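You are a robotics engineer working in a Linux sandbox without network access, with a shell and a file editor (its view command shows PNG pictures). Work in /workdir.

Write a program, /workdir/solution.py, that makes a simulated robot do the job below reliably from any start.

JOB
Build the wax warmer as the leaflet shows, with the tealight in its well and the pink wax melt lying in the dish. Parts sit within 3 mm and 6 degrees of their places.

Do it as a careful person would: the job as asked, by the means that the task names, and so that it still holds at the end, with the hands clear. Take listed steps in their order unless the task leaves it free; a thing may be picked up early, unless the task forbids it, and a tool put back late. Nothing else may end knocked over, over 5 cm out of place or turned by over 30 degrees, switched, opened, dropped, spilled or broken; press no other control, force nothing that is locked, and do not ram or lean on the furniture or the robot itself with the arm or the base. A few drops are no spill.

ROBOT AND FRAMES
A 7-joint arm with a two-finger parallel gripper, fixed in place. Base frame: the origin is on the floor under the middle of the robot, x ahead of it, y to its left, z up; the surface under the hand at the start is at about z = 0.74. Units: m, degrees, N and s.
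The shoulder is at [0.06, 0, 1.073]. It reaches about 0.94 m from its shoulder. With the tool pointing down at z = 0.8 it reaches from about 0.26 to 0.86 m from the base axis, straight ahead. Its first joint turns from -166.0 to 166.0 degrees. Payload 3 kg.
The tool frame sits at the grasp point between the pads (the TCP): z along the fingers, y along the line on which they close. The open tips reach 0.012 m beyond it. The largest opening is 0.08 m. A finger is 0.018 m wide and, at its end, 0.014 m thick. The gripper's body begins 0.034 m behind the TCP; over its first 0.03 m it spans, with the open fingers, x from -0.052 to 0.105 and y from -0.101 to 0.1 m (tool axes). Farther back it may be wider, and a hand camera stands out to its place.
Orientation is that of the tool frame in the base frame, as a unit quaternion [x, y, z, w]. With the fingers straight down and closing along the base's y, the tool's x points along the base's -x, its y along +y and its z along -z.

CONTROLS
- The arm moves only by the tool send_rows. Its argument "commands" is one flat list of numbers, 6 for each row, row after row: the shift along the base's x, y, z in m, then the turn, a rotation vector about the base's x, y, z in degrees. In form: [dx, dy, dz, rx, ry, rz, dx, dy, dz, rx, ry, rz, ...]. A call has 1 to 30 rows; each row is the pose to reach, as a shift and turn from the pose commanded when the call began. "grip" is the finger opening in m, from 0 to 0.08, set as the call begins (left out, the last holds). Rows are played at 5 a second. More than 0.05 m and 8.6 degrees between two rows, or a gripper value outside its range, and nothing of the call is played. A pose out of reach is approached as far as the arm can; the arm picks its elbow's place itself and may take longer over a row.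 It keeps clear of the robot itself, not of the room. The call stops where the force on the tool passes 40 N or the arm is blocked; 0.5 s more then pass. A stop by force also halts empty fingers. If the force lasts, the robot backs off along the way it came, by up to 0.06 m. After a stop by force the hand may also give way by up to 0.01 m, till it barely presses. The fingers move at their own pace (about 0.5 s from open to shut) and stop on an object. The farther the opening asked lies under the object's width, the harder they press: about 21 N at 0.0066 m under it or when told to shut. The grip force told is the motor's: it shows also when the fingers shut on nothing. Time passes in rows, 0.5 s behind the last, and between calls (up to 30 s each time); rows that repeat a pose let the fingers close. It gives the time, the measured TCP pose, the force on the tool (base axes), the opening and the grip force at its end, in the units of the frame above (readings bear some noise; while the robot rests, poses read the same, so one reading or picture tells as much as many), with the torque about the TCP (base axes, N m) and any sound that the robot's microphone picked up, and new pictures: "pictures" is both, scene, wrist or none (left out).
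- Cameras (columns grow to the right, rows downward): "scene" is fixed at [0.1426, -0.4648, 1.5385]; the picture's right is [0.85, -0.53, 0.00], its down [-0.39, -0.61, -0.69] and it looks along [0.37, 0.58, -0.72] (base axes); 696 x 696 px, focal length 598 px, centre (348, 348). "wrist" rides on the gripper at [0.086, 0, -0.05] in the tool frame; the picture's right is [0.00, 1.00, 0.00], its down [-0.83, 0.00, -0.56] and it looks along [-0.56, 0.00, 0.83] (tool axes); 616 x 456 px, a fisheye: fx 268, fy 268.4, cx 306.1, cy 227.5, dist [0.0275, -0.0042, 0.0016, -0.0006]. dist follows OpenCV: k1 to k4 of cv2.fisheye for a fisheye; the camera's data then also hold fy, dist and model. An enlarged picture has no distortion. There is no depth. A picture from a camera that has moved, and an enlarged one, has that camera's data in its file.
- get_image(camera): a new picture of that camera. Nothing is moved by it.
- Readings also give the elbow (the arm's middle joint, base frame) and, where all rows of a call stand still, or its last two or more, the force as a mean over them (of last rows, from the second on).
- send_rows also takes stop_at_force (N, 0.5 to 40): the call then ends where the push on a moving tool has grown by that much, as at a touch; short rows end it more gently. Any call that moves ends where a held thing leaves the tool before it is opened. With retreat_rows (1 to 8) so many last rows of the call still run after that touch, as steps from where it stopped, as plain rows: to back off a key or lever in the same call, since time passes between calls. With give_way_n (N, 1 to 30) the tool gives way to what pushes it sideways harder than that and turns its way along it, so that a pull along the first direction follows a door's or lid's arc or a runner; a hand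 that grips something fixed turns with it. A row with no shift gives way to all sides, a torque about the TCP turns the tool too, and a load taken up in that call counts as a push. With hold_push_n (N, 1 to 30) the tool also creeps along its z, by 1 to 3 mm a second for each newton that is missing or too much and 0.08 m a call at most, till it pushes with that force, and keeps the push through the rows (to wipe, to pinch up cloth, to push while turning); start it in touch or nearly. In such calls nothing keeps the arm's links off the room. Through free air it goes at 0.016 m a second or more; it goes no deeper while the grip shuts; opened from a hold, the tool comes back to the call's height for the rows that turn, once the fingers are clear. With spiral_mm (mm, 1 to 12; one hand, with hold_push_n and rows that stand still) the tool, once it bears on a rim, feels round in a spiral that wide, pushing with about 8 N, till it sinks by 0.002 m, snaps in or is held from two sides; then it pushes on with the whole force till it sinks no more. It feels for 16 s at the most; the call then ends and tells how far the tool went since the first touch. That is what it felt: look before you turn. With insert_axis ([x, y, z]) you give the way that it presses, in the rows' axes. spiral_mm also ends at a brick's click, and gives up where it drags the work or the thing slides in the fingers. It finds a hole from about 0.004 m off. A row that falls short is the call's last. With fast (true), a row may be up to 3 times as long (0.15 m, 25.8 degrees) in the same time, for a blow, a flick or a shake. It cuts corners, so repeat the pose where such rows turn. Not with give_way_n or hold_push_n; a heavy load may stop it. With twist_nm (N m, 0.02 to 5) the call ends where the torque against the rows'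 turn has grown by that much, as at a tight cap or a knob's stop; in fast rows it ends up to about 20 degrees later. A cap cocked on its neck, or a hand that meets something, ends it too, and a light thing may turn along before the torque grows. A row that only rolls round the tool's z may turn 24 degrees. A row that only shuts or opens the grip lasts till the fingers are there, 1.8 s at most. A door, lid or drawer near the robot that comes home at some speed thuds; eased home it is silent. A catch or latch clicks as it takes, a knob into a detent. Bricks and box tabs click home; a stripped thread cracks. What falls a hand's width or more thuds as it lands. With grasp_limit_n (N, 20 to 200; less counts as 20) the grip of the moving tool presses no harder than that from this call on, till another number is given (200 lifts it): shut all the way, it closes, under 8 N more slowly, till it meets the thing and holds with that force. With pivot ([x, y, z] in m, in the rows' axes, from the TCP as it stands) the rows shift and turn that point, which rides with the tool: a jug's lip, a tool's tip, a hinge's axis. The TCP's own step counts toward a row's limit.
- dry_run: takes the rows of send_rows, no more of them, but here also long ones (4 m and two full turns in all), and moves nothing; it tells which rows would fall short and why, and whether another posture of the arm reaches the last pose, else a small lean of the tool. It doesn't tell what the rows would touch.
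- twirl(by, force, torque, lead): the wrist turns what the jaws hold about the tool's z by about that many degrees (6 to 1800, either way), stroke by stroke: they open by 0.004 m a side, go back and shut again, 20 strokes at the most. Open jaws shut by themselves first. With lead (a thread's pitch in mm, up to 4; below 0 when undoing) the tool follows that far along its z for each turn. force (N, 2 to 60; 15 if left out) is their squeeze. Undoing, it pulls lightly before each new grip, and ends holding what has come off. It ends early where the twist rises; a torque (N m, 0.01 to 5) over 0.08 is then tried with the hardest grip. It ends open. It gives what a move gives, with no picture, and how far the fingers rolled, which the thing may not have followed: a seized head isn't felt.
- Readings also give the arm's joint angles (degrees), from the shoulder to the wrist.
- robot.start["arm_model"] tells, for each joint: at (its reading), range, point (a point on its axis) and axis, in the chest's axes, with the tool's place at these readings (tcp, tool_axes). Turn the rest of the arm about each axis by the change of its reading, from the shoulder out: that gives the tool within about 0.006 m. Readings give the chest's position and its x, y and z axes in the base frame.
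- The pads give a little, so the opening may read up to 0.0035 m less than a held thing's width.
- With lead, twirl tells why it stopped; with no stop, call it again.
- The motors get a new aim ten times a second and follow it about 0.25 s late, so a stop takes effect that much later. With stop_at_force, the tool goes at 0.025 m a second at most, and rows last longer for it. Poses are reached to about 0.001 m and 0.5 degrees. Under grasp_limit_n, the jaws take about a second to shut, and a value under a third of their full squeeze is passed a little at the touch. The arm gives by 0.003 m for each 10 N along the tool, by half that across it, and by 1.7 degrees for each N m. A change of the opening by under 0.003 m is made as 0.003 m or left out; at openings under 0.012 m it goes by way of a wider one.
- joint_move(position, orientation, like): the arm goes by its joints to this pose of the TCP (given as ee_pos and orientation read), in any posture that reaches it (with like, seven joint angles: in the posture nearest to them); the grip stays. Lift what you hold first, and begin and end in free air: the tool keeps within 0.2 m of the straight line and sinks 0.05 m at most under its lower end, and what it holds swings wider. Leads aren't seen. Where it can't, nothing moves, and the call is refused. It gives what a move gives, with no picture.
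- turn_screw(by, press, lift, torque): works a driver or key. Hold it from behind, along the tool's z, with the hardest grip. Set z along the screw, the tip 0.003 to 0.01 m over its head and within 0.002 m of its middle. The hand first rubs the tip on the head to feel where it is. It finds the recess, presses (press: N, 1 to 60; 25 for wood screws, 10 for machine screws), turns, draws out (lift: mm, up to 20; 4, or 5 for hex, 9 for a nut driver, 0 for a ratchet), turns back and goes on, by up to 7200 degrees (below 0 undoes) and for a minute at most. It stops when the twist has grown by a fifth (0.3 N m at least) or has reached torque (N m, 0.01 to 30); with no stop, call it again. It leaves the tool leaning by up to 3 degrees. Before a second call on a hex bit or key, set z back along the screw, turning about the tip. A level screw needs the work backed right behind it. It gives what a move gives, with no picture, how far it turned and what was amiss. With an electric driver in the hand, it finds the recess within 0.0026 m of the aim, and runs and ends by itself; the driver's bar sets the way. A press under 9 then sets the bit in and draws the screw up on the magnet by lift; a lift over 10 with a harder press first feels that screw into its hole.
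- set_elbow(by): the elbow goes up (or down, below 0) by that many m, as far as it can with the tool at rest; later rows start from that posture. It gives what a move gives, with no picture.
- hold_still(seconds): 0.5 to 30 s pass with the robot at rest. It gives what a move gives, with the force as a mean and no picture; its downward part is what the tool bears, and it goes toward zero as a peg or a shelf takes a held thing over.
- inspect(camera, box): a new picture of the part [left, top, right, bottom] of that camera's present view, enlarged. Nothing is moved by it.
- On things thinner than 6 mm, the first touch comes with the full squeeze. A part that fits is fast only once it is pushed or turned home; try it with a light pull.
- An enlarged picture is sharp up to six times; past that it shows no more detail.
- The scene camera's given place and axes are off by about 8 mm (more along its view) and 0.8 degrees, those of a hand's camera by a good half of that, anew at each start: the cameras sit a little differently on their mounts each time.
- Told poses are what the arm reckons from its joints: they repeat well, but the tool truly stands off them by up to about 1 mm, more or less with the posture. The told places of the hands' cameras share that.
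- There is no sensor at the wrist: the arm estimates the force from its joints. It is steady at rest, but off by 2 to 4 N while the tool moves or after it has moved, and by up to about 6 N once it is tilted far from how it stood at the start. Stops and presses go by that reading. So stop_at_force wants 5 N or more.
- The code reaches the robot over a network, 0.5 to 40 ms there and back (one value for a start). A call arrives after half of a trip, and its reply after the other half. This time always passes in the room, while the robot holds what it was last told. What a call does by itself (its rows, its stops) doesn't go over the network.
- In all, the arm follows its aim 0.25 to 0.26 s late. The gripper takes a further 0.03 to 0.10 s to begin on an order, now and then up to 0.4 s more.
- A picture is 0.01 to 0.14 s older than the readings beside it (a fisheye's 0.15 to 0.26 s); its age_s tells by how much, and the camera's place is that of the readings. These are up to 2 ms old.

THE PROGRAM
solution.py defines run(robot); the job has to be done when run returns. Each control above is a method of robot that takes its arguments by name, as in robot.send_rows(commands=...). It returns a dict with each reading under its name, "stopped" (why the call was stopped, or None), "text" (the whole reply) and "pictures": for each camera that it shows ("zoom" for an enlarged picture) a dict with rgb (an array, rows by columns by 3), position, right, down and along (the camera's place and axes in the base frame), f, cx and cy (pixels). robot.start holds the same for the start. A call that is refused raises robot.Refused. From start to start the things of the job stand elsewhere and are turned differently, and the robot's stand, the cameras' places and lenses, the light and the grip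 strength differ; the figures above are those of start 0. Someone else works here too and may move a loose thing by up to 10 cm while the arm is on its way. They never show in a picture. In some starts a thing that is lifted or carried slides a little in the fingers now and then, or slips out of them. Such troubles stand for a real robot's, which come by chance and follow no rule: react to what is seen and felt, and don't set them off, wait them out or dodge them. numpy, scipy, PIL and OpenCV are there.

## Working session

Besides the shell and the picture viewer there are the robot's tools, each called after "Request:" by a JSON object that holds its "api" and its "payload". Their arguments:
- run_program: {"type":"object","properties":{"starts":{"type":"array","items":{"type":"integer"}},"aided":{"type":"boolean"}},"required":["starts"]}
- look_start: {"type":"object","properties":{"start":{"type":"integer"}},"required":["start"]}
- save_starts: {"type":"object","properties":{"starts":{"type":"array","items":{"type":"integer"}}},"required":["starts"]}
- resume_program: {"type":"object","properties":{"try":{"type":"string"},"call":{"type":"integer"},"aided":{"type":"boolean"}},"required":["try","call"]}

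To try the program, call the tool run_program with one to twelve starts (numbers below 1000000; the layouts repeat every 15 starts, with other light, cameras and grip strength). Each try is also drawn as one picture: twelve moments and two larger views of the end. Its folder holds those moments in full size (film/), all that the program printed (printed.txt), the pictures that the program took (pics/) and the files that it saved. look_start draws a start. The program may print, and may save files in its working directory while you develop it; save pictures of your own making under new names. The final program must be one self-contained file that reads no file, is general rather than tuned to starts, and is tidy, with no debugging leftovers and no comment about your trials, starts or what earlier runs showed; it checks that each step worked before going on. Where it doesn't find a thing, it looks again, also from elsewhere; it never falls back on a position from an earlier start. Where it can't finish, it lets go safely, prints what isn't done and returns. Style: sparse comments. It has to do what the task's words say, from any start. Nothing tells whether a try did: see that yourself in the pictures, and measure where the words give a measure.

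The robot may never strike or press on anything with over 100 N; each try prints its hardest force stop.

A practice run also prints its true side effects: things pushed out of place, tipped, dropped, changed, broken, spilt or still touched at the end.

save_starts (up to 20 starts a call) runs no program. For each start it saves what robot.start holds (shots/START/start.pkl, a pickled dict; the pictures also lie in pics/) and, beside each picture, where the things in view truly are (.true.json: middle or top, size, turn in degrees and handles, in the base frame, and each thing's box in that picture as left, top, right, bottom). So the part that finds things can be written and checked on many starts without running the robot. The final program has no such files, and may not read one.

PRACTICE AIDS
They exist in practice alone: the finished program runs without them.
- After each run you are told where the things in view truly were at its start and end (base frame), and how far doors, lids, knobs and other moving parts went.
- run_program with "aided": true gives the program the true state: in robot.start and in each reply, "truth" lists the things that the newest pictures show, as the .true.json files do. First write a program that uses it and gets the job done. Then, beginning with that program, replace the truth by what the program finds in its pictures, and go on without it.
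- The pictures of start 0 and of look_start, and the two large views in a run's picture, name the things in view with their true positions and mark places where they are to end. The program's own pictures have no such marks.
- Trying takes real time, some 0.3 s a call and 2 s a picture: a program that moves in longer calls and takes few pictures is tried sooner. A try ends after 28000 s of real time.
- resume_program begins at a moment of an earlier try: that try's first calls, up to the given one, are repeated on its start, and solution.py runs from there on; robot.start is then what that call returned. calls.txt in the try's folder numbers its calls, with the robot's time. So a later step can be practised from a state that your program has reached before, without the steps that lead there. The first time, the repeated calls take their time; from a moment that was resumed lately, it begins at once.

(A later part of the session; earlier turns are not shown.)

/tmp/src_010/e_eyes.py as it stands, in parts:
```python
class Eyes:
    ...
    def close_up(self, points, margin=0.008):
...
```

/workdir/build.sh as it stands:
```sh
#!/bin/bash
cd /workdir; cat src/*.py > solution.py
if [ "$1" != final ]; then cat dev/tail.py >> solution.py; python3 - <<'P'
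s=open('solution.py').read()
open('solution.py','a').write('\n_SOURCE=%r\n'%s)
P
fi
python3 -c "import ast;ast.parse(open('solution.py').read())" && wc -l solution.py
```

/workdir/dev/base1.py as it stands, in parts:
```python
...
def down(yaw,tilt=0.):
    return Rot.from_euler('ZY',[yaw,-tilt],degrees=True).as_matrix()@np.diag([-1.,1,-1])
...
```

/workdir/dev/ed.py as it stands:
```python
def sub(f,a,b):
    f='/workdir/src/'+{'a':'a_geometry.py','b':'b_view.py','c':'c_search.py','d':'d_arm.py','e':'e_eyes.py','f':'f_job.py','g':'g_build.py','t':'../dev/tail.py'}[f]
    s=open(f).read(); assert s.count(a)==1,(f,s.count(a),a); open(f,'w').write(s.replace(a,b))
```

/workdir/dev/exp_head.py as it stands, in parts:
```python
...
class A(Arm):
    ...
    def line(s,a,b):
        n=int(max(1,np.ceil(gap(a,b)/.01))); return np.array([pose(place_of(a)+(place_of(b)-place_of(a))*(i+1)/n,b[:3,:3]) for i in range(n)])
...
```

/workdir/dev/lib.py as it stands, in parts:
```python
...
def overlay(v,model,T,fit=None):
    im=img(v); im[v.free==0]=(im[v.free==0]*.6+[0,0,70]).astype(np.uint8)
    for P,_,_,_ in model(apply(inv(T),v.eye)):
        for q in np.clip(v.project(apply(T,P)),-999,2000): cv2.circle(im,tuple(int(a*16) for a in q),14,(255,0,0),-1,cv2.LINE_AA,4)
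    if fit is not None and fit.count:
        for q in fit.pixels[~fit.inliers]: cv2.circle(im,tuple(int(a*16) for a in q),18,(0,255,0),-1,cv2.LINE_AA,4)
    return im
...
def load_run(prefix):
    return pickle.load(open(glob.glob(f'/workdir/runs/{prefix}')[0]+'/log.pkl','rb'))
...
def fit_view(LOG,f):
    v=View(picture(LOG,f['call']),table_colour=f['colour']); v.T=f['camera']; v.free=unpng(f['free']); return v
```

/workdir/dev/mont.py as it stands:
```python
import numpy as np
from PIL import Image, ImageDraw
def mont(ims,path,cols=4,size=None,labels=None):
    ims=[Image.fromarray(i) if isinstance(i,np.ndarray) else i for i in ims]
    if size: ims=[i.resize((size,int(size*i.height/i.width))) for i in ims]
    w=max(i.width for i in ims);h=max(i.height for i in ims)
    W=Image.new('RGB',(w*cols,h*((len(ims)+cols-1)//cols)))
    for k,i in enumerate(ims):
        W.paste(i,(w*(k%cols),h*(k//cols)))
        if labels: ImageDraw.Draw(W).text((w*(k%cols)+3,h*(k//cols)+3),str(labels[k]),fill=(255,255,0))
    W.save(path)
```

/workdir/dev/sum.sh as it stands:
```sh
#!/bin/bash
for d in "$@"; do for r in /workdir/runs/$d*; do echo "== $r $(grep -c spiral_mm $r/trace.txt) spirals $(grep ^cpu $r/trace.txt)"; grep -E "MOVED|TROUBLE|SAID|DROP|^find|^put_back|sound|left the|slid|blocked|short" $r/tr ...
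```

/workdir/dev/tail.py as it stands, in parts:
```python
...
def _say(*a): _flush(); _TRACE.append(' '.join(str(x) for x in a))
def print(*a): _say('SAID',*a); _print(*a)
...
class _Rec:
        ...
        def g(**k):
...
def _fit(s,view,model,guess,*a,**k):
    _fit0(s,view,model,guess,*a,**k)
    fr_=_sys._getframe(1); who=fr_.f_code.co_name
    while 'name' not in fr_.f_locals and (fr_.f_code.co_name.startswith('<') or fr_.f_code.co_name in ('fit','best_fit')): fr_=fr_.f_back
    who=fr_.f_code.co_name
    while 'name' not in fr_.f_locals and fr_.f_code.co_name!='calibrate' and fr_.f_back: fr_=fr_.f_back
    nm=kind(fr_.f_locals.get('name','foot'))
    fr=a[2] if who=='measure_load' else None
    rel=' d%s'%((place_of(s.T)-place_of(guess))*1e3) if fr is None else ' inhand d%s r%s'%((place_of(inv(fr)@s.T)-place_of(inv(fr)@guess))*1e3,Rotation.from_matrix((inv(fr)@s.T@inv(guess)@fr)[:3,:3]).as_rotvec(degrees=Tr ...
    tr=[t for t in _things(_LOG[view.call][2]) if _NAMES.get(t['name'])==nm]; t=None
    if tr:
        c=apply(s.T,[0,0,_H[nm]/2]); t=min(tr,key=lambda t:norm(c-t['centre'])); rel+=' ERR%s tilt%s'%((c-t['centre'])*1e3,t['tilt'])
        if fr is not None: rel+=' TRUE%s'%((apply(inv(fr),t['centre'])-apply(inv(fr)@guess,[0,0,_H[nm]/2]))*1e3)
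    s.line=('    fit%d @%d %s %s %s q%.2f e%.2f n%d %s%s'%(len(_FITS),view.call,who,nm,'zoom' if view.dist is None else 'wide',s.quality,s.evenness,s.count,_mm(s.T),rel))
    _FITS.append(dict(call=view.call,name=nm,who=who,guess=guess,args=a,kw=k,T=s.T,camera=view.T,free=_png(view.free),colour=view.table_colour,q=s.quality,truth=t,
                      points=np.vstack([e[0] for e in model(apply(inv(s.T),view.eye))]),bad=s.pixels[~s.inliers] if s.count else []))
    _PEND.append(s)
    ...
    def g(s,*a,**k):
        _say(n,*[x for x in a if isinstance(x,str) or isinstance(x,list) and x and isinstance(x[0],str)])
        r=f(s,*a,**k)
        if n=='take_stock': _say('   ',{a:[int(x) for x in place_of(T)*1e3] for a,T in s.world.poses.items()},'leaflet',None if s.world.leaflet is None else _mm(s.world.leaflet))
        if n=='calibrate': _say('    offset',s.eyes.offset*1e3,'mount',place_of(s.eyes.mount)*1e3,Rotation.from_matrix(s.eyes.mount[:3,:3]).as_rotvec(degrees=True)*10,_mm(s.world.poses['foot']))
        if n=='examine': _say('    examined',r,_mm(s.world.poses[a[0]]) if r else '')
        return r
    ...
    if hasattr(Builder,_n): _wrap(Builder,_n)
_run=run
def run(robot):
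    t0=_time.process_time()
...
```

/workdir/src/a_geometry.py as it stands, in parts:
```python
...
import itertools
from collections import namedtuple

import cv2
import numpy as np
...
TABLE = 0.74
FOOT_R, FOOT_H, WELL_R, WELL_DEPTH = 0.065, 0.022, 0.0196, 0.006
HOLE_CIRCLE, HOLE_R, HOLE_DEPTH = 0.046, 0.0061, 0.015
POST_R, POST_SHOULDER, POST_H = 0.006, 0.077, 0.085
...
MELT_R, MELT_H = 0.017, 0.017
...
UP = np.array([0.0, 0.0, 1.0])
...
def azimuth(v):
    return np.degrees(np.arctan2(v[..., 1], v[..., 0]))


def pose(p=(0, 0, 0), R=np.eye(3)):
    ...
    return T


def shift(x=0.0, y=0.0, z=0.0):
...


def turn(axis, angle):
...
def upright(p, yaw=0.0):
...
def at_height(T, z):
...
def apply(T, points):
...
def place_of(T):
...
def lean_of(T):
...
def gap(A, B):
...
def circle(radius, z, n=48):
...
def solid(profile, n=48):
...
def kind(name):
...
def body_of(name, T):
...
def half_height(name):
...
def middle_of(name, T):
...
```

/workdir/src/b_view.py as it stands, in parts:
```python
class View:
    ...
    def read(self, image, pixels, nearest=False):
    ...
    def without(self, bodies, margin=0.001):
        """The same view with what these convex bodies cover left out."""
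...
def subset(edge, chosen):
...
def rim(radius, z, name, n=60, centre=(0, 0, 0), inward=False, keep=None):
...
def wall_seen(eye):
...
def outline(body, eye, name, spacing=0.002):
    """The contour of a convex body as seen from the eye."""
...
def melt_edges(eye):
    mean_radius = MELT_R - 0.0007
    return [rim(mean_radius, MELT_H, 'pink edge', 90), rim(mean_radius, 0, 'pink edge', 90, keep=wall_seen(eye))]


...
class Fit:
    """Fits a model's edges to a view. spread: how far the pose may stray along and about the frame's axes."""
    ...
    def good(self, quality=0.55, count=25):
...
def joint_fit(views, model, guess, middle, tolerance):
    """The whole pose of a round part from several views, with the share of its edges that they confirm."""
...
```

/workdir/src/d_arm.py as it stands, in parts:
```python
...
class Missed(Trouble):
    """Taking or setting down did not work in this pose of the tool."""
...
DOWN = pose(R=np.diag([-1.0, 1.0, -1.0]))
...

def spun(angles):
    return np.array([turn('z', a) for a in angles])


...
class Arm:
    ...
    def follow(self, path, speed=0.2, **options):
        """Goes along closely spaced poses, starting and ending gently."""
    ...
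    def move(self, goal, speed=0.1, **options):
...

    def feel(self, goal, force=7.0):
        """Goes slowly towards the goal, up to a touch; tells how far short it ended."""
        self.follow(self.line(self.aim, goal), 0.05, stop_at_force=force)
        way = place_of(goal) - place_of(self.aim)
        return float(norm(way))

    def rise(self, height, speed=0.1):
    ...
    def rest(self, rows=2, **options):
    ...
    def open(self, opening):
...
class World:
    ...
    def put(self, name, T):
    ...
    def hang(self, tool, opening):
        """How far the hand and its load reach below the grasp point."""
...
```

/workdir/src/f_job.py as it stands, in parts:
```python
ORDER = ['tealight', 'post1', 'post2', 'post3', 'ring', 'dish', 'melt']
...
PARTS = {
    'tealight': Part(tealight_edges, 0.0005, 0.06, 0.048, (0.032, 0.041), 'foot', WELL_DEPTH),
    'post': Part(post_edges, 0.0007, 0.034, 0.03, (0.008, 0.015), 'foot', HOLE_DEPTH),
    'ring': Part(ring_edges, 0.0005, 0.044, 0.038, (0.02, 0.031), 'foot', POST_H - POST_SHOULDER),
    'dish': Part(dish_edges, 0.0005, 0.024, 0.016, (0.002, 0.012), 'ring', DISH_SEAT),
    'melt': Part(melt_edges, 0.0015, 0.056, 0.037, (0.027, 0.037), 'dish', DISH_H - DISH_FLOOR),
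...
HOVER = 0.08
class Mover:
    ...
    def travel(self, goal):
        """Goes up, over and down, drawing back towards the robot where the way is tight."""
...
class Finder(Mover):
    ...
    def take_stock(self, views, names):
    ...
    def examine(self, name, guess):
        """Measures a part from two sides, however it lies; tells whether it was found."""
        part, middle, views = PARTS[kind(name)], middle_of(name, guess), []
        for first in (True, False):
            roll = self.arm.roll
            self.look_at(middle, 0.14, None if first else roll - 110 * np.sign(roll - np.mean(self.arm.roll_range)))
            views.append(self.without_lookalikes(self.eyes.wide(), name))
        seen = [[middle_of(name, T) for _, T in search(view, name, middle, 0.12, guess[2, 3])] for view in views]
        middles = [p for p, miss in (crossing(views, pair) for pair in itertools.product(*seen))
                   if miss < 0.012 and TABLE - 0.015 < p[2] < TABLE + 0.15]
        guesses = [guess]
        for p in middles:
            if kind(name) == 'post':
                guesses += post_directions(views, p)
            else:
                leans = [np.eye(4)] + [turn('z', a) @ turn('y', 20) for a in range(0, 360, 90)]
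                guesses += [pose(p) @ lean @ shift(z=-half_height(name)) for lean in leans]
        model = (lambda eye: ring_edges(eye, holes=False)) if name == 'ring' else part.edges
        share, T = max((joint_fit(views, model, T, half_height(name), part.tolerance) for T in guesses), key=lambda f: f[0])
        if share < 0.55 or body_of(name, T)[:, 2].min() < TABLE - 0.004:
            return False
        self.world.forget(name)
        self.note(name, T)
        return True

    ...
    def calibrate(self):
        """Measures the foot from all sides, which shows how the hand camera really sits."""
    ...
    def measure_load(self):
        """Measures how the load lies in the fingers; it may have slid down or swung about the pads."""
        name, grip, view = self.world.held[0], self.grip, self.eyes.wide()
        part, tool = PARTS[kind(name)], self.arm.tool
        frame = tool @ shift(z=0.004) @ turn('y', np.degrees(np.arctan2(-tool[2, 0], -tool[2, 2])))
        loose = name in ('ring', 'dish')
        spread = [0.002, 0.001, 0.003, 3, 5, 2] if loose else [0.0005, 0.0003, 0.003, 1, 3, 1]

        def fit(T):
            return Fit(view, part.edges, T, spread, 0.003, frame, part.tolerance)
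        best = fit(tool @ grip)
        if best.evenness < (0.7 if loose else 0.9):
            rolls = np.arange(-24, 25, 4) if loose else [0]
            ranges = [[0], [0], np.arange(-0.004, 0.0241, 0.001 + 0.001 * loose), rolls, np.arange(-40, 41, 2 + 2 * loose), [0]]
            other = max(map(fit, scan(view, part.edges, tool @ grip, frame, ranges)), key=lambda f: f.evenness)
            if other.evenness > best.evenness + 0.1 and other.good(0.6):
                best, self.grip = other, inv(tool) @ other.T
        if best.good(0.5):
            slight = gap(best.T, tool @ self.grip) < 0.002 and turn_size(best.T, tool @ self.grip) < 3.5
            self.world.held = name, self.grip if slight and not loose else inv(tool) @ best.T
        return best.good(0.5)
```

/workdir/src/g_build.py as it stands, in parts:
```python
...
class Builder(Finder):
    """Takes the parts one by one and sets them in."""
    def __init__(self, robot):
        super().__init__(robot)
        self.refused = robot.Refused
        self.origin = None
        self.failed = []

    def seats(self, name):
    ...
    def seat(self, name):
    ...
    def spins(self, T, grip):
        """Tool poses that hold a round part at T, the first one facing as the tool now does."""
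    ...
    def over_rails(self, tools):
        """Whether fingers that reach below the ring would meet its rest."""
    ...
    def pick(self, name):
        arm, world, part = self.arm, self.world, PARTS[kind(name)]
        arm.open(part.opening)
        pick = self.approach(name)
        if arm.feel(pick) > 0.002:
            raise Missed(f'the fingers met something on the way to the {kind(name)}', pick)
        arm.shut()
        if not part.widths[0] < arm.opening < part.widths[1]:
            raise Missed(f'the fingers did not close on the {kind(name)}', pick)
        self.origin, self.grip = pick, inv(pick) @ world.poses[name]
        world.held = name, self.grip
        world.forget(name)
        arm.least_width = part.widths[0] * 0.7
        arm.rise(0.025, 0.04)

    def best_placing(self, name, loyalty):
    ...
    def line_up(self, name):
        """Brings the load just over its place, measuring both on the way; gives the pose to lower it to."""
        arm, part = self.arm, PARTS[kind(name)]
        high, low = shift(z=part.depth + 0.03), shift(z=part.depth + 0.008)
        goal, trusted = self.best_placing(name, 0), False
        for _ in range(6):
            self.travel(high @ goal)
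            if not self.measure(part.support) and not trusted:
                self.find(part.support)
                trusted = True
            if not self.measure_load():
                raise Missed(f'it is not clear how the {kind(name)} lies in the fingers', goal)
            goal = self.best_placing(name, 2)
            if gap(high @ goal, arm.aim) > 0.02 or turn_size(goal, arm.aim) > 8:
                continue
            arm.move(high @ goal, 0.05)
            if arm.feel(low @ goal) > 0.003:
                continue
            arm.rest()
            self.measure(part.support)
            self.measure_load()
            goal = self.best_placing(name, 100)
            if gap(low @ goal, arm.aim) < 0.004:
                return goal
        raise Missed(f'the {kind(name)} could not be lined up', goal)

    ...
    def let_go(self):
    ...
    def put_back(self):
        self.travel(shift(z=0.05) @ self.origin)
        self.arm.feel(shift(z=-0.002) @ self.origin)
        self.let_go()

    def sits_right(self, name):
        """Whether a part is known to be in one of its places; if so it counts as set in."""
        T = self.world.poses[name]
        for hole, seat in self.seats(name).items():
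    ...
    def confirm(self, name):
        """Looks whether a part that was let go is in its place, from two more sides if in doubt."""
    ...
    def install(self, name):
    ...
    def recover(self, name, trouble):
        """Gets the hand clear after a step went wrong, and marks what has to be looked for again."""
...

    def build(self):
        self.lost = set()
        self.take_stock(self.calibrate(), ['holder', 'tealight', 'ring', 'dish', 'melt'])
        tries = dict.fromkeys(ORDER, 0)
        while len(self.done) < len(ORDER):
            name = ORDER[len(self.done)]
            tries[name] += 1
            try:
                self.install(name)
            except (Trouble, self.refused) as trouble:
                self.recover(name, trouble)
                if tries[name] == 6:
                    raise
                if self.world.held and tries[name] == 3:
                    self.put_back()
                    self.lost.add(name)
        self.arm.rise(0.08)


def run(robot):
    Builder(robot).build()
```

```bash
cd /workdir && for s in 0 6 9 12 14; do echo == $s; awk '/^pick dish/{f=1} f' runs/011_start$s/trace.txt | grep -E "fit[0-9]+ .*(melt|dish|ring)" | tail -n 11 | sed -E 's/ +fit([0-9]+) @[0-9]+/\1/' | cut -c1-175; done; python3 - <<'P'
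exec(open('/workdir/dev/lib.py').read())
ims=[]
for s in (0,6,9):
    LOG,F=load_run('011_start%d'%s)
    fs=[f for f in F if f['name']=='melt' and f['who']!='measure_load']; cs=sorted({f['call'] for f in fs})
    for c in (cs[0],cs[-1]):
        f=max([f for f in fs if f['call']==c],key=lambda f:f['q']); v=fit_view(LOG,f); ims.append(overlay(v,melt_edges,f['T']))
mont(ims,'/workdir/a.png',3,500)
P
```

```text
== 0
174 measure_load dish wide q0.72 e0.71 n103 [610.5 126.8 837.9] lean 0.5 yaw 40 inhand d[-0.7  0.8  1.8] r[-0.4  0.5  0.3] ERR[ 1.5  0.9 -1.6] tilt1 TRUE[ 0.3 -0.2 -0.1]
175 fit ring zoom q0.95 e0.95 n71 [610.3 126.3 824. ] lean 0.3 yaw -34 d[-0.2 -0.4 -0.1] ERR[ 0.2 -0.7  0. ] tilt0
176 confirm dish zoom q0.97 e0.97 n201 [609.3 126.  820.3] lean 0.1 yaw -34 d[-0.9 -0.4 -0.7] ERR[ 0.3 -0.  -1.2] tilt0
177 fit melt zoom q0.89 e0.92 n115 [711.3 236.4 740. ] lean 0.0 yaw -1 d[-1.5 -0.5  0. ] ERR[0.3 0.4 0.5] tilt0 x5
185 fit melt zoom q0.93 e0.95 n120 [710.9 236.4 739.9] lean 0.0 yaw -1 d[ 4.  -0.1 -0. ] ERR[-0.1  0.4  0.4] tilt0 x5
187 fit dish zoom q0.97 e0.96 n137 [609.6 126.4 820.6] lean 0.0 yaw -34 d[-0.6  0.1 -0.4] ERR[ 0.6  0.4 -0.9] tilt0
188 measure_load melt wide q0.80 e0.83 n78 [610.9 126.7 879.2] lean 1.3 yaw 8 inhand d[-0.9 -0.3  0.2] r[ 1.2 -0.6 -0. ] ERR[ 0.8 -0.2 -0.4] tilt0 TRUE[-0.   0.2 -0.2] x4
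192 fit dish zoom q0.86 e0.80 n109 [609.3 126.2 820.7] lean 0.0 yaw -35 d[-0.3 -0.2  0. ] ERR[ 0.3  0.2 -0.8] tilt0 x5
197 measure_load melt wide q0.84 e0.87 n82 [610.9 126.7 856.8] lean 2.7 yaw 9 inhand d[-0.8 -0.5  0.6] r[ 2.5 -1.2 -0. ] ERR[ 0.6  0.1 -0.7] tilt0 TRUE[-0.  -0.  -0.1] x4
201 fit dish zoom q0.98 e0.97 n190 [609.4 126.6 820.4] lean 0.0 yaw -35 d[ 0.1  0.4 -0.3] ERR[ 0.4 -0.4 -1.1] tilt0
202 confirm melt zoom q0.86 e0.87 n110 [610.1 127.3 831.9] lean 0.0 yaw -39 d[0.7 0.7 0. ] ERR[ 1.1  0.3 -0.6] tilt0
== 6
163 measure_load dish wide q0.72 e0.76 n103 [625.6 193.2 837.3] lean 0.9 yaw 43 inhand d[-2.3 -0.7  0.7] r[ 0.6 -0.8 -0.9] ERR[ 2.4  0.4 -2.2] tilt1 TRUE[-0.3  0.4 -1.9]
164 fit ring zoom q0.94 e0.94 n61 [625.5 193.3 824.1] lean 3.6 yaw 13 d[0.4 0.5 0.2] ERR[0.7 0.4 0.1] tilt0
165 confirm dish zoom q0.96 e0.96 n183 [624.  192.9 819.9] lean 0.1 yaw 13 d[-1.5 -0.4 -1.2] ERR[-0.   0.9 -1.6] tilt0
166 fit melt zoom q0.92 e0.93 n119 [427.4 320.  740. ] lean 0.0 yaw 2 d[-2.2 -1.2 -0. ] ERR[-0.6  0.   0.5] tilt0 x5
171 fit melt zoom q0.92 e0.93 n119 [427.8 319.9 739.9] lean 0.0 yaw 4 d[ 0.3 -0.2 -0.1] ERR[-0.2 -0.1  0.4] tilt0 x5
176 fit dish zoom q0.93 e0.92 n157 [624.  192.9 820.3] lean 0.0 yaw 15 d[-1.5 -0.4 -0.8] ERR[-0.   0.9 -1.2] tilt0
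177 measure_load melt wide q0.73 e0.77 n72 [624.5 193.2 879.6] lean 2.1 yaw -16 inhand d[0.7 0.1 0.2] r[ 0.8  2.  -0. ] ERR[-0.3  0.4  0.1] tilt0 TRUE[ 0.3 -0.3  0.3] x4
181 fit dish zoom q0.93 e0.88 n122 [624.  192.5 820.4] lean 0.0 yaw 17 d[ 0.1 -0.4  0.1] ERR[ 0.   0.5 -1.1] tilt0
182 measure_load melt wide q0.75 e0.79 n74 [623.1 192.7 857.7] lean 3.0 yaw -16 inhand d[ 1.  -0.  -0.2] r[ 0.6  3.  -0. ] ERR[-0.5 -0.   0.2] tilt0 TRUE[ 0.  -0.1 -0. ] x4
186 fit dish zoom q0.95 e0.95 n197 [623.9 192.6 820. ] lean 0.0 yaw 17 d[-0.1  0.2 -0.4] ERR[-0.  -0.4 -1.5] tilt0
187 confirm melt zoom q0.91 e0.92 n118 [624.5 192.8 831.4] lean 0.0 yaw 19 d[ 0.5  0.1 -0.1] ERR[ 0.5  0.8 -1.1] tilt0
== 9
156 measure_load dish wide q0.77 e0.74 n109 [399.9 540.4 838.3] lean 0.3 yaw 27 inhand d[-0.6  0.3  0.9] r[-0.3  0.2  0.3] ERR[-0.2  1.4 -1.2] tilt1 TRUE[ 0.1 -0.7 -0.7]
157 fit ring zoom q0.90 e0.90 n63 [399.6 540.3 823.9] lean 0.2 yaw -46 d[ 0.3 -0.6  0.1] ERR[ 0.6  0.3 -0.1] tilt0 x5
162 confirm dish zoom q0.98 e0.98 n183 [399.4 540.  820.2] lean 0.1 yaw -46 d[-0.2 -0.3 -0.7] ERR[ 0.4  0.  -0.3] tilt0
163 fit melt zoom q0.89 e0.87 n116 [453.9 737.  739.9] lean 0.0 yaw 2 d[-1.6 -1.9 -0.1] ERR[-0.1 -0.   0.4] tilt0 x5
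168 fit melt zoom q0.94 e0.96 n122 [453.8 737.4 739.6] lean 0.0 yaw 5 d[-0.1  0.4 -0.3] ERR[-0.2  0.4  0.1] tilt0
169 fit dish zoom q0.94 e0.95 n168 [399.5 540.2 820.2] lean 0.0 yaw -47 d[-0.1 -0.1 -0.8] ERR[ 0.5  0.2 -0.3] tilt0
170 measure_load melt wide q0.73 e0.76 n69 [399.7 539.9 879.9] lean 1.0 yaw 26 inhand d[ 0.3 -0.5 -0.3] r[ 0.4  1.  -0.1] ERR[ 0.7 -0.  -0.6] tilt0 TRUE[ 0.2  0.2 -0.9] x4
174 fit dish zoom q0.85 e0.87 n140 [399.2 540.  820. ] lean 0.1 yaw -46 d[-0.2 -0.1 -0.1] ERR[ 0.3  0.  -0.5] tilt0 x5
179 measure_load melt wide q0.74 e0.77 n69 [399.6 538.7 857.1] lean 1.8 yaw 26 inhand d[ 1.   0.  -0.6] r[0.2 1.8 0. ] ERR[ 0.6 -0.1 -0.4] tilt0 TRUE[ 0.8  0.7 -1. ] x4
183 fit dish zoom q0.93 e0.94 n194 [399.4 540.1 820.1] lean 0.1 yaw -47 d[0.1 0.1 0. ] ERR[ 0.4  0.1 -0.4] tilt0
184 confirm melt zoom q0.88 e0.91 n115 [399.7 540.6 831.7] lean 0.1 yaw -38 d[0.3 0.4 0.1] ERR[ 0.7  1.6 -0.8] tilt0
== 12
158 measure_load dish wide q0.74 e0.75 n106 [449.2 556.8 837.1] lean 0.3 yaw 33 inhand d[-1.  -0.5  1.8] r[ 0.8  0.  -0.4] ERR[ 2.1 -0.1 -1.4] tilt0 TRUE[-0.6  1.3 -0.1]
159 fit ring zoom q0.87 e0.87 n60 [447.8 556.3 824.1] lean 0.2 yaw 40 d[-0.1 -0.5  0.1] ERR[ 0.8 -0.7  0.1] tilt0 x5
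164 confirm dish zoom q0.97 e0.96 n194 [447.  556.  820.3] lean 0.1 yaw 40 d[-0.8 -0.3 -0.8] ERR[ 1.  -1.  -1.2] tilt0
165 fit melt zoom q0.93 e0.94 n120 [348.8 674.1 740. ] lean 0.0 yaw 2 d[-1.4 -1.4 -0. ] ERR[ 0.8 -0.9  0.5] tilt0
169 fit melt zoom q0.95 e0.96 n123 [348.9 674.3 739.8] lean 0.0 yaw 3 d[ 4.1  0.1 -0.1] ERR[ 0.9 -0.7  0.3] tilt0 x5
171 fit dish zoom q0.95 e0.97 n159 [447.  556.2 820.3] lean 0.0 yaw 39 d[-0.8 -0.1 -0.8] ERR[ 1.  -0.8 -1.2] tilt0
172 measure_load melt wide q0.76 e0.79 n72 [447.9 556.9 879.1] lean 0.7 yaw 63 inhand d[-0.6 -0.4  0.8] r[0.2 0.4 0. ] ERR[ 0.9  0.  -0.4] tilt0 TRUE[-0.1  0.3  0.4] x4
176 fit dish zoom q0.93 e0.90 n123 [446.8 556.2 820.4] lean 0.0 yaw 40 d[-0.2  0.   0.1] ERR[ 0.8 -0.8 -1.1] tilt0
177 measure_load melt wide q0.76 e0.79 n74 [447.  555.9 857. ] lean 1.6 yaw 63 inhand d[ 0.  -0.1  0.6] r[ 0.2  1.5 -0. ] ERR[ 1.2 -0.9 -0.5] tilt0 TRUE[-0.1  1.4  0. ] x4
181 fit dish zoom q0.97 e0.97 n202 [447.  556.4 820.3] lean 0.0 yaw 40 d[ 0.3  0.2 -0.1] ERR[ 1.  -0.6 -1.2] tilt0
182 confirm melt zoom q0.88 e0.88 n113 [447.2 556.9 831.7] lean 0.0 yaw 39 d[ 0.2  0.5 -0. ] ERR[ 1.2 -0.1 -0.8] tilt0
== 14
    joint fit255 0.85 [753.8 216.1 738.8] lean 8.8 yaw 92 wax melt ERR[-0.3  0.4 -0.8] tilt0
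    joint fit257 0.85 [753.8 215.9 738.9] lean 8.6 yaw -179 wax melt ERR[-0.2  0.2 -0.7] tilt0
    joint fit259 0.85 [753.8 216.  738.8] lean 8.7 yaw -91 wax melt ERR[-0.3  0.3 -0.8] tilt0
261 fit melt zoom q0.84 e0.87 n108 [754.2 215.9 738.9] lean 8.6 yaw -79 d[ 0.4 -0.   0. ] ERR[ 0.3  0.  -0.7] tilt0 x5
269 fit melt zoom q0.84 e0.88 n108 [753.8 216.4 739.2] lean 8.4 yaw -49 d[ 1.6 -3.3 -0. ] ERR[ 0.5  0.2 -0.4] tilt0 x5
271 fit dish zoom q0.93 e0.93 n155 [548.9  92.5 820.2] lean 0.0 yaw 14 d[-0.1 -0.1 -0.5] ERR[-0.2  0.5 -0.3] tilt0
272 measure_load melt wide q0.74 e0.78 n70 [548.3  92.  878.9] lean 6.1 yaw -49 inhand d[ 0.9 -1.  -0.4] r[ 4.9  3.6 -0.3] ERR[ 0.7 -0.2 -0.6] tilt8 TRUE[ 1.1  0.1 -1. ] x4
276 fit dish zoom q0.93 e0.90 n125 [548.8  92.2 820.5] lean 0.0 yaw 15 d[-0.1 -0.3  0.3] ERR[-0.2  0.2 -0. ] tilt0
277 measure_load melt wide q0.80 e0.83 n77 [550.4  92.9 856.6] lean 1.3 yaw -49 inhand d[ 0.2 -1.3 -0.1] r[5.1 2.4 0.2] ERR[ 1.2 -0.1 -0.9] tilt3 TRUE[ 1.  -0.1 -1. ] x4
281 fit dish zoom q0.96 e0.96 n201 [549.   92.6 820.2] lean 0.0 yaw 15 d[ 0.2  0.5 -0.3] ERR[ 0.   0.6 -0.3] tilt0
282 confirm melt zoom q0.88 e0.89 n114 [548.7  92.5 831.6] lean 0.0 yaw 11 d[-0.3 -0.1 -0. ] ERR[ 0.7  0.5 -0.9] tilt0
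```

View /workdir/a.png

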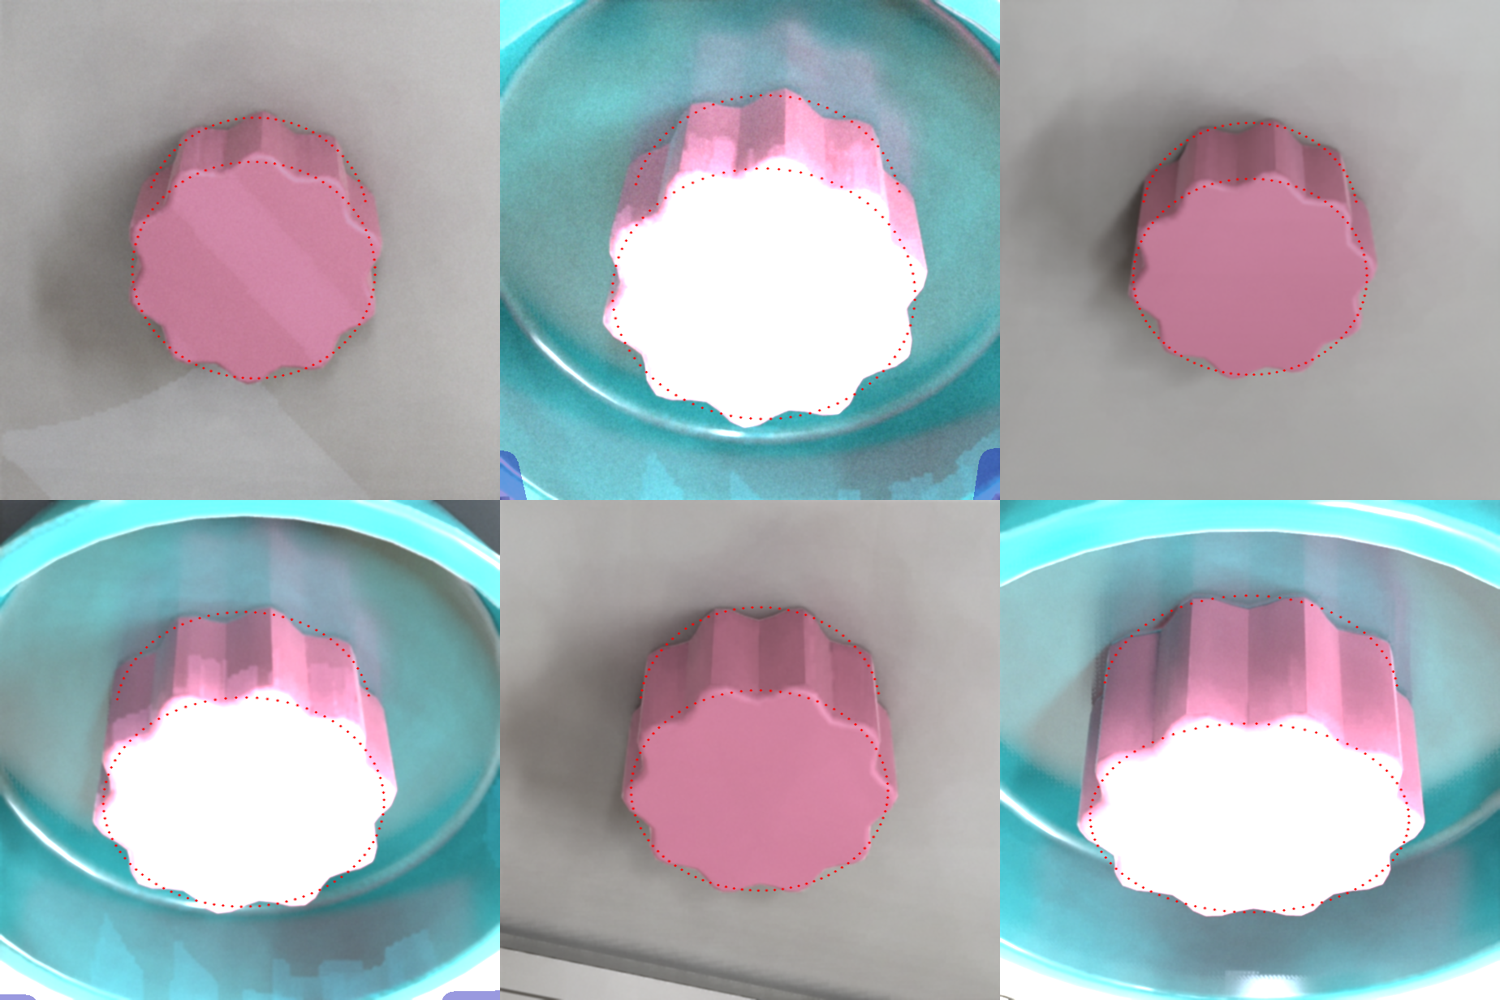

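```bash
cd /workdir && cp -r src /tmp/src_011 && python3 - <<'P'
exec(open('dev/ed.py').read())
sub('b','''    mean_radius = MELT_R - 0.0007
    return [rim(mean_radius, MELT_H, 'pink edge', 90), rim(mean_radius, 0, 'pink edge', 90, keep=wall_seen(eye))]
''','''    """The wall is fluted and tapers; these are its mean radii."""
    wall = outline(solid([(MELT_R - 0.0003, 0), (MELT_R - 0.0011, MELT_H)]), eye, 'pink edge', 0.0012)
    return [rim(MELT_R - 0.0011, MELT_H, 'pink edge', 90), subset(wall, wall[0][:, 2] < MELT_H - 0.001)]
''')
sub('d','''    def feel(self, goal, force=7.0):
        """Goes slowly towards the goal, up to a touch; tells how far short it ended."""
        self.follow(self.line(self.aim, goal), 0.05, stop_at_force=force)
        way = place_of(goal) - place_of(self.aim)
        return float(norm(way))
''','''    def feel(self, goal, force=7.0, speed=0.05):
        """Goes slowly towards the goal, up to a touch; tells how far short it ended."""
        self.follow(self.line(self.aim, goal), speed, stop_at_force=force)
        return gap(goal, self.aim)
''')
sub('f','''            ranges = [[0], [0], np.arange(-0.004, 0.0241, 0.001 + 0.001 * loose), rolls, np.arange(-40, 41, 2 + 2 * loose), [0]]
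''','''            swings = [0] if name == 'melt' else np.arange(-40, 41, 4 if loose else 2)
            ranges = [[0], [0], np.arange(-0.004, 0.0241, 0.002 if loose else 0.001), rolls, swings, [0]]
''')
sub('f','''        return best.good(0.5)
''','''        return best.good(0.5)

    def measure_post_end(self, seat):
        """Looks closely at the end of the held post and the hole below it, and corrects both."""
        world, tool = self.world, self.arm.tool
        name, grip = world.held
        T, hole = tool @ grip, seat @ shift(z=HOLE_DEPTH)
        height = (tool @ self.grip)[2, 3]
        if abs(T[2, 3] - height) < 0.002:
            T = at_height(T, height)
        view = self.eyes.close_up(np.vstack([apply(P, circle(POST_R, 0)) for P in (T, hole, T @ shift(z=0.02))]))
        end = Fit(view, post_edges, T, [0.0003, 0.0003, 1e-6, 1, 3, 0.01], 0.003, pose(place_of(tool), upright_axes(tool)), 0.0003)
        mouth = Fit(view.without([body_of(name, end.T)], 0.0005), lambda eye: [rim(HOLE_R, 0, 'dim', 96)], hole,
                    [0.001, 0.001, 1e-6, 0.01, 0.01, 0.01], 0.002, tolerance=0.0003)
        if end.good(0.8):
            world.held = name, inv(tool) @ end.T
        if mouth.good(0.8, 40):
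            world.put('foot', pose(place_of(mouth.T) - place_of(hole)) @ world.poses['foot'])
''')
sub('f','''        frame = tool @ shift(z=0.004) @ turn('y', np.degrees(np.arctan2(-tool[2, 0], -tool[2, 2])))
''','''        frame = pad_frame(tool)
''')
sub('f',"pose(place_of(tool), upright_axes(tool))","pad_frame(tool)")
sub('d','''def spun(angles):''','''def pad_frame(tool):
    """The middle of the pads, turned about their closing line so that z points down."""
    return tool @ shift(z=0.004) @ turn('y', np.degrees(np.arctan2(-tool[2, 0], -tool[2, 2])))


def spun(angles):''')
sub('g','''            self.measure_load()
            goal = self.best_placing(name, 100)
''','''            self.measure_load()
            if kind(name) == 'post':
                self.measure_post_end(self.seat(name))
            goal = self.best_placing(name, 100)
''')
sub('g','''        arm, part = self.arm, PARTS[kind(name)]
        arm.move(shift(z=part.depth + 0.004) @ goal, 0.05)
        for force in (7, 12) if kind(name) == 'post' else (7,):
            arm.feel(shift(z=0.0015 if name == 'melt' else -0.003) @ goal, force)
            if arm.tool[2, 3] - goal[2, 3] < min(0.004, part.depth / 2):
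                break
        else:
            if part.support == 'foot':
                arm.rest(3, hold_push_n=8, spiral_mm=3, insert_axis=[0, 0, -1])
        if arm.tool[2, 3] - goal[2, 3] > min(0.006, part.depth * 0.7):
            raise Missed(f'the {kind(name)} did not go in', goal)
''','''        """Sets the load in. It creeps through the mouth of its place, since at speed the arm strays sideways."""
        arm, part = self.arm, PARTS[kind(name)]

        def short():
            return arm.tool[2, 3] - goal[2, 3]
        arm.move(shift(z=part.depth + 0.004) @ goal, 0.05)
        if part.support == 'foot':
            arm.feel(shift(z=part.depth - 0.005) @ goal, speed=0.003)
        if short() < part.depth - 0.002 or part.support != 'foot':
            arm.feel(shift(z=0.001 if name == 'melt' else -0.003) @ goal, speed=0.012)
        if short() > min(0.004, part.depth / 2):
            if kind(name) == 'post':
                arm.feel(shift(z=-0.003) @ goal, 12, 0.006)
            elif part.support == 'foot':
                arm.rest(3, hold_push_n=8, spiral_mm=3, insert_axis=[0, 0, -1])
        if short() > min(0.006, part.depth * 0.7):
            if kind(name) == 'post' and abs(short() - part.depth) < 0.003:
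                self.grip = inv(arm.tool) @ at_height(arm.tool @ self.world.held[1], TABLE + FOOT_H)
            raise Missed(f'the {kind(name)} did not go in', goal)
''')
sub('g','''        self.origin, self.grip = pick, inv(pick) @ world.poses[name]
        world.held = name, self.grip
''','''        self.grip = inv(pick) @ world.poses[name]
        if name not in world.parents and gap(world.poses[name], world.poses['foot']) > 0.12:
            self.spare = upright(np.r_[world.poses[name][:2, 3], body_of(name, world.poses[name])[:, 2].min()])
        world.held = name, self.grip
''')
sub('g','''        self.travel(shift(z=0.05) @ self.origin)
        self.arm.feel(shift(z=-0.002) @ self.origin)
        self.let_go()
''','''        """Stands the load on the place that was last cleared."""
        arm, world = self.arm, self.world
        name, grip = world.held
        tools = self.spins(self.spare, grip)
        cost = self.cost(tools, PARTS[kind(name)].release, ['table', 'rest'], HOVER)
        if name == 'ring' and 'rest' in world.poses:
            cost += 10 * self.over_rails(tools)
        goal = tools[cost.argmin()]
        if np.isinf(cost.min()):
            goal = upright(place_of(self.spare), azimuth(place_of(self.spare))) @ DOWN
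            goal = shift(z=world.hang(goal, arm.opening)) @ goal
        self.travel(shift(z=0.04) @ goal)
        arm.feel(shift(z=-0.01) @ goal, speed=0.02)
        self.let_go()
        self.lost.add(name)
''')
sub('g','''        self.origin = None
        self.failed = []
''','''        self.spare = upright(self.middle)
        self.failed = []
        self.lost = set()
''')
sub('g','''        self.let_go()
        self.confirm(name)
''','''        self.let_go()
        if name == 'melt':
            self.confirm(self.done.pop())
        self.confirm(name)
''')
s=open('src/g_build.py').read()
s=s[:s.index("    def build(self):")]+'''    def build(self):
        self.take_stock(self.calibrate(), ['holder', 'tealight', 'ring', 'dish', 'melt'])
        tries, trouble = dict.fromkeys(ORDER, 0), None
        while len(self.done) < len(ORDER):
            name = ORDER[len(self.done)]
            tries[name] += 1
            try:
                if self.world.held and tries[name] % 4 == 0:
                    self.put_back()
                self.install(name)
            except (Trouble, self.refused) as trouble:
                if tries[name] == 10:
                    raise
                with suppress(Trouble, self.refused):
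                    self.recover(name, trouble)

    def withdraw(self):
        """Sets down what is still held and takes the hand clear."""
        arm = self.arm
        with suppress(Trouble, self.refused):
            if self.world.held and arm.least_width:
                arm.rise(0.04, 0.05)
                self.put_back()
        with suppress(Trouble, self.refused):
            if arm.least_width:
                arm.feel(at_height(arm.aim, TABLE))
                self.let_go()
            arm.rise(0.08)


def run(robot):
    builder = Builder(robot)
    try:
        builder.build()
    except Exception as trouble:
        print(f'Stopped: {trouble}. Not set in: {", ".join(ORDER[len(builder.done):])}.')
    builder.withdraw()
'''
s=s.replace("tries, trouble = dict.fromkeys(ORDER, 0), None","tries = dict.fromkeys(ORDER, 0)")
open('src/g_build.py','w').write(s)
sub('a','from collections import namedtuple\n','from collections import namedtuple\nfrom contextlib import suppress\n')
sub('t','''_run=run
''','''_build0=Builder.build
def _build(s):
    try: _build0(s)
    except Trouble: raise
    except Exception: _say('CRASH',_tb.format_exc()[-900:]); raise
Builder.build=_build
_run=run
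''')
sub('t',"nm=kind(fr_.f_locals.get('name','foot'))","nm=kind(fr_.f_locals.get('name','foot'))\n    if who=='measure_post_end' and guess[2,3]<.7625: nm='foot'")
P
sed -i 's/"MOVED|TROUBLE|/"MOVED|CRASH|TROUBLE|/' dev/sum.sh
./build.sh; cat > /tmp/t.py <<'P'
exec(open('/workdir/dev/lib.py').read())
np.set_printoptions(precision=1)
for s in (0,6,9,12,14):
    LOG,F=load_run('011_start%d'%s); seen=set()
    for f in F:
        if f['name']=='melt' and f['call'] not in seen and f['who'] in('fit','confirm','measure_load') and f['call']<(190 if s==14 else 999):
            seen.add(f['call']); v=fit_view(LOG,f); g=Fit(v,melt_edges,f['guess'],*f['args'],**f['kw'])
            print(s,f['who'],'q%.2f -> %.2f e%.2f'%(f['q'],g.quality,g.evenness),(apply(g.T,UP*.0085)-f['truth']['centre'])*1e3,'lean %.1f'%lean_of(g.T))
LOG,F=load_run('011_start14'); vs=[fit_view(LOG,F[i]) for i in (225,226)]
q,T=joint_fit(vs,melt_edges,upright([.753,.215,.74]),.0085,.0015); print(q,T[:3,3],lean_of(T))
P
python3 /tmp/t.py
```

```text
1854 solution.py
0 fit q0.89 -> 0.74 e0.73 [0.7 0.3 0.5] lean 0.0
0 fit q0.91 -> 0.75 e0.74 [-0.2  0.4  0.8] lean 0.0
0 measure_load q0.80 -> 0.72 e0.73 [ 1.3 -0.4 -0.4] lean 2.3
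0 measure_load q0.84 -> 0.74 e0.74 [ 1.  -0.2 -0.6] lean 3.0
0 confirm q0.86 -> 0.64 e0.63 [ 1.4  0.3 -0.7] lean 0.0
6 fit q0.92 -> 0.81 e0.82 [-0.4  0.4  0.5] lean 0.0
6 fit q0.92 -> 0.80 e0.80 [-0.2  0.1  0.4] lean 0.1
6 measure_load q0.73 -> 0.71 e0.73 [0.3 0.6 0. ] lean 1.9
6 measure_load q0.75 -> 0.71 e0.73 [0.  0.1 0. ] lean 2.4
6 confirm q0.91 -> 0.74 e0.75 [ 0.7  0.9 -1.1] lean 0.1
9 fit q0.89 -> 0.76 e0.76 [-0.1  0.3  0.4] lean 0.1
9 fit q0.94 -> 0.79 e0.79 [-0.4  0.   0.5] lean 0.1
9 measure_load q0.73 -> 0.76 e0.77 [ 0.6 -0.2 -0.3] lean 1.6
9 measure_load q0.74 -> 0.75 e0.76 [ 0.6 -0.  -0.2] lean 2.1
9 confirm q0.88 -> 0.79 e0.80 [ 0.4  2.3 -1.1] lean 0.1
12 fit q0.93 -> 0.80 e0.80 [ 1.1 -0.9  0.4] lean 0.0
12 fit q0.91 -> 0.81 e0.80 [ 0.8 -0.8  0.6] lean 0.1
12 measure_load q0.76 -> 0.74 e0.76 [ 0.6 -0.2  0.3] lean 2.0
12 measure_load q0.76 -> 0.76 e0.78 [ 1.3 -0.7 -0.5] lean 1.1
12 confirm q0.88 -> 0.76 e0.75 [ 1.1 -0.2 -0.4] lean 0.1
14 fit q0.89 -> 0.80 e0.81 [ 0.1 -0.2  0.7] lean 0.1
14 fit q0.90 -> 0.81 e0.81 [-0.2  0.1  0.8] lean 0.1
14 measure_load q0.73 -> 0.72 e0.74 [-0.2  0.2  1. ] lean 3.5
14 measure_load q0.92 -> 0.84 e0.85 [-2.1  0.2  1.1] lean 1.2
14 measure_load q0.88 -> 0.88 e0.90 [-1.8  1.3 -0.7] lean 15.4
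14 measure_load q0.92 -> 0.89 e0.91 [-1.2  0.9  0.1] lean 7.3
0.829531689379191 [0.8 0.2 0.7] 9.611384089508935
```

```bash
cd /workdir && python3 - <<'P'
exec(open('dev/ed.py').read())
sub('b','''    """The wall is fluted and tapers; these are its mean radii."""
    wall = outline(solid([(MELT_R - 0.0003, 0), (MELT_R - 0.0011, MELT_H)]), eye, 'pink edge', 0.0012)
    return [rim(MELT_R - 0.0011, MELT_H, 'pink edge', 90), subset(wall, wall[0][:, 2] < MELT_H - 0.001)]
''','''    mean_radius = MELT_R - 0.0007
    return [rim(mean_radius, MELT_H, 'pink edge', 90), rim(mean_radius, 0, 'pink edge', 90, keep=wall_seen(eye))]
''')
sub('f','''        if share < 0.55 or body_of''','''        if name == 'melt' and lean_of(T) < 15:  # its flutes hide so small a lean
            T = upright(middle_of(name, T) - UP * half_height(name))
        if share < 0.55 or body_of''')
P
./build.sh
```

```text
1855 solution.py
```

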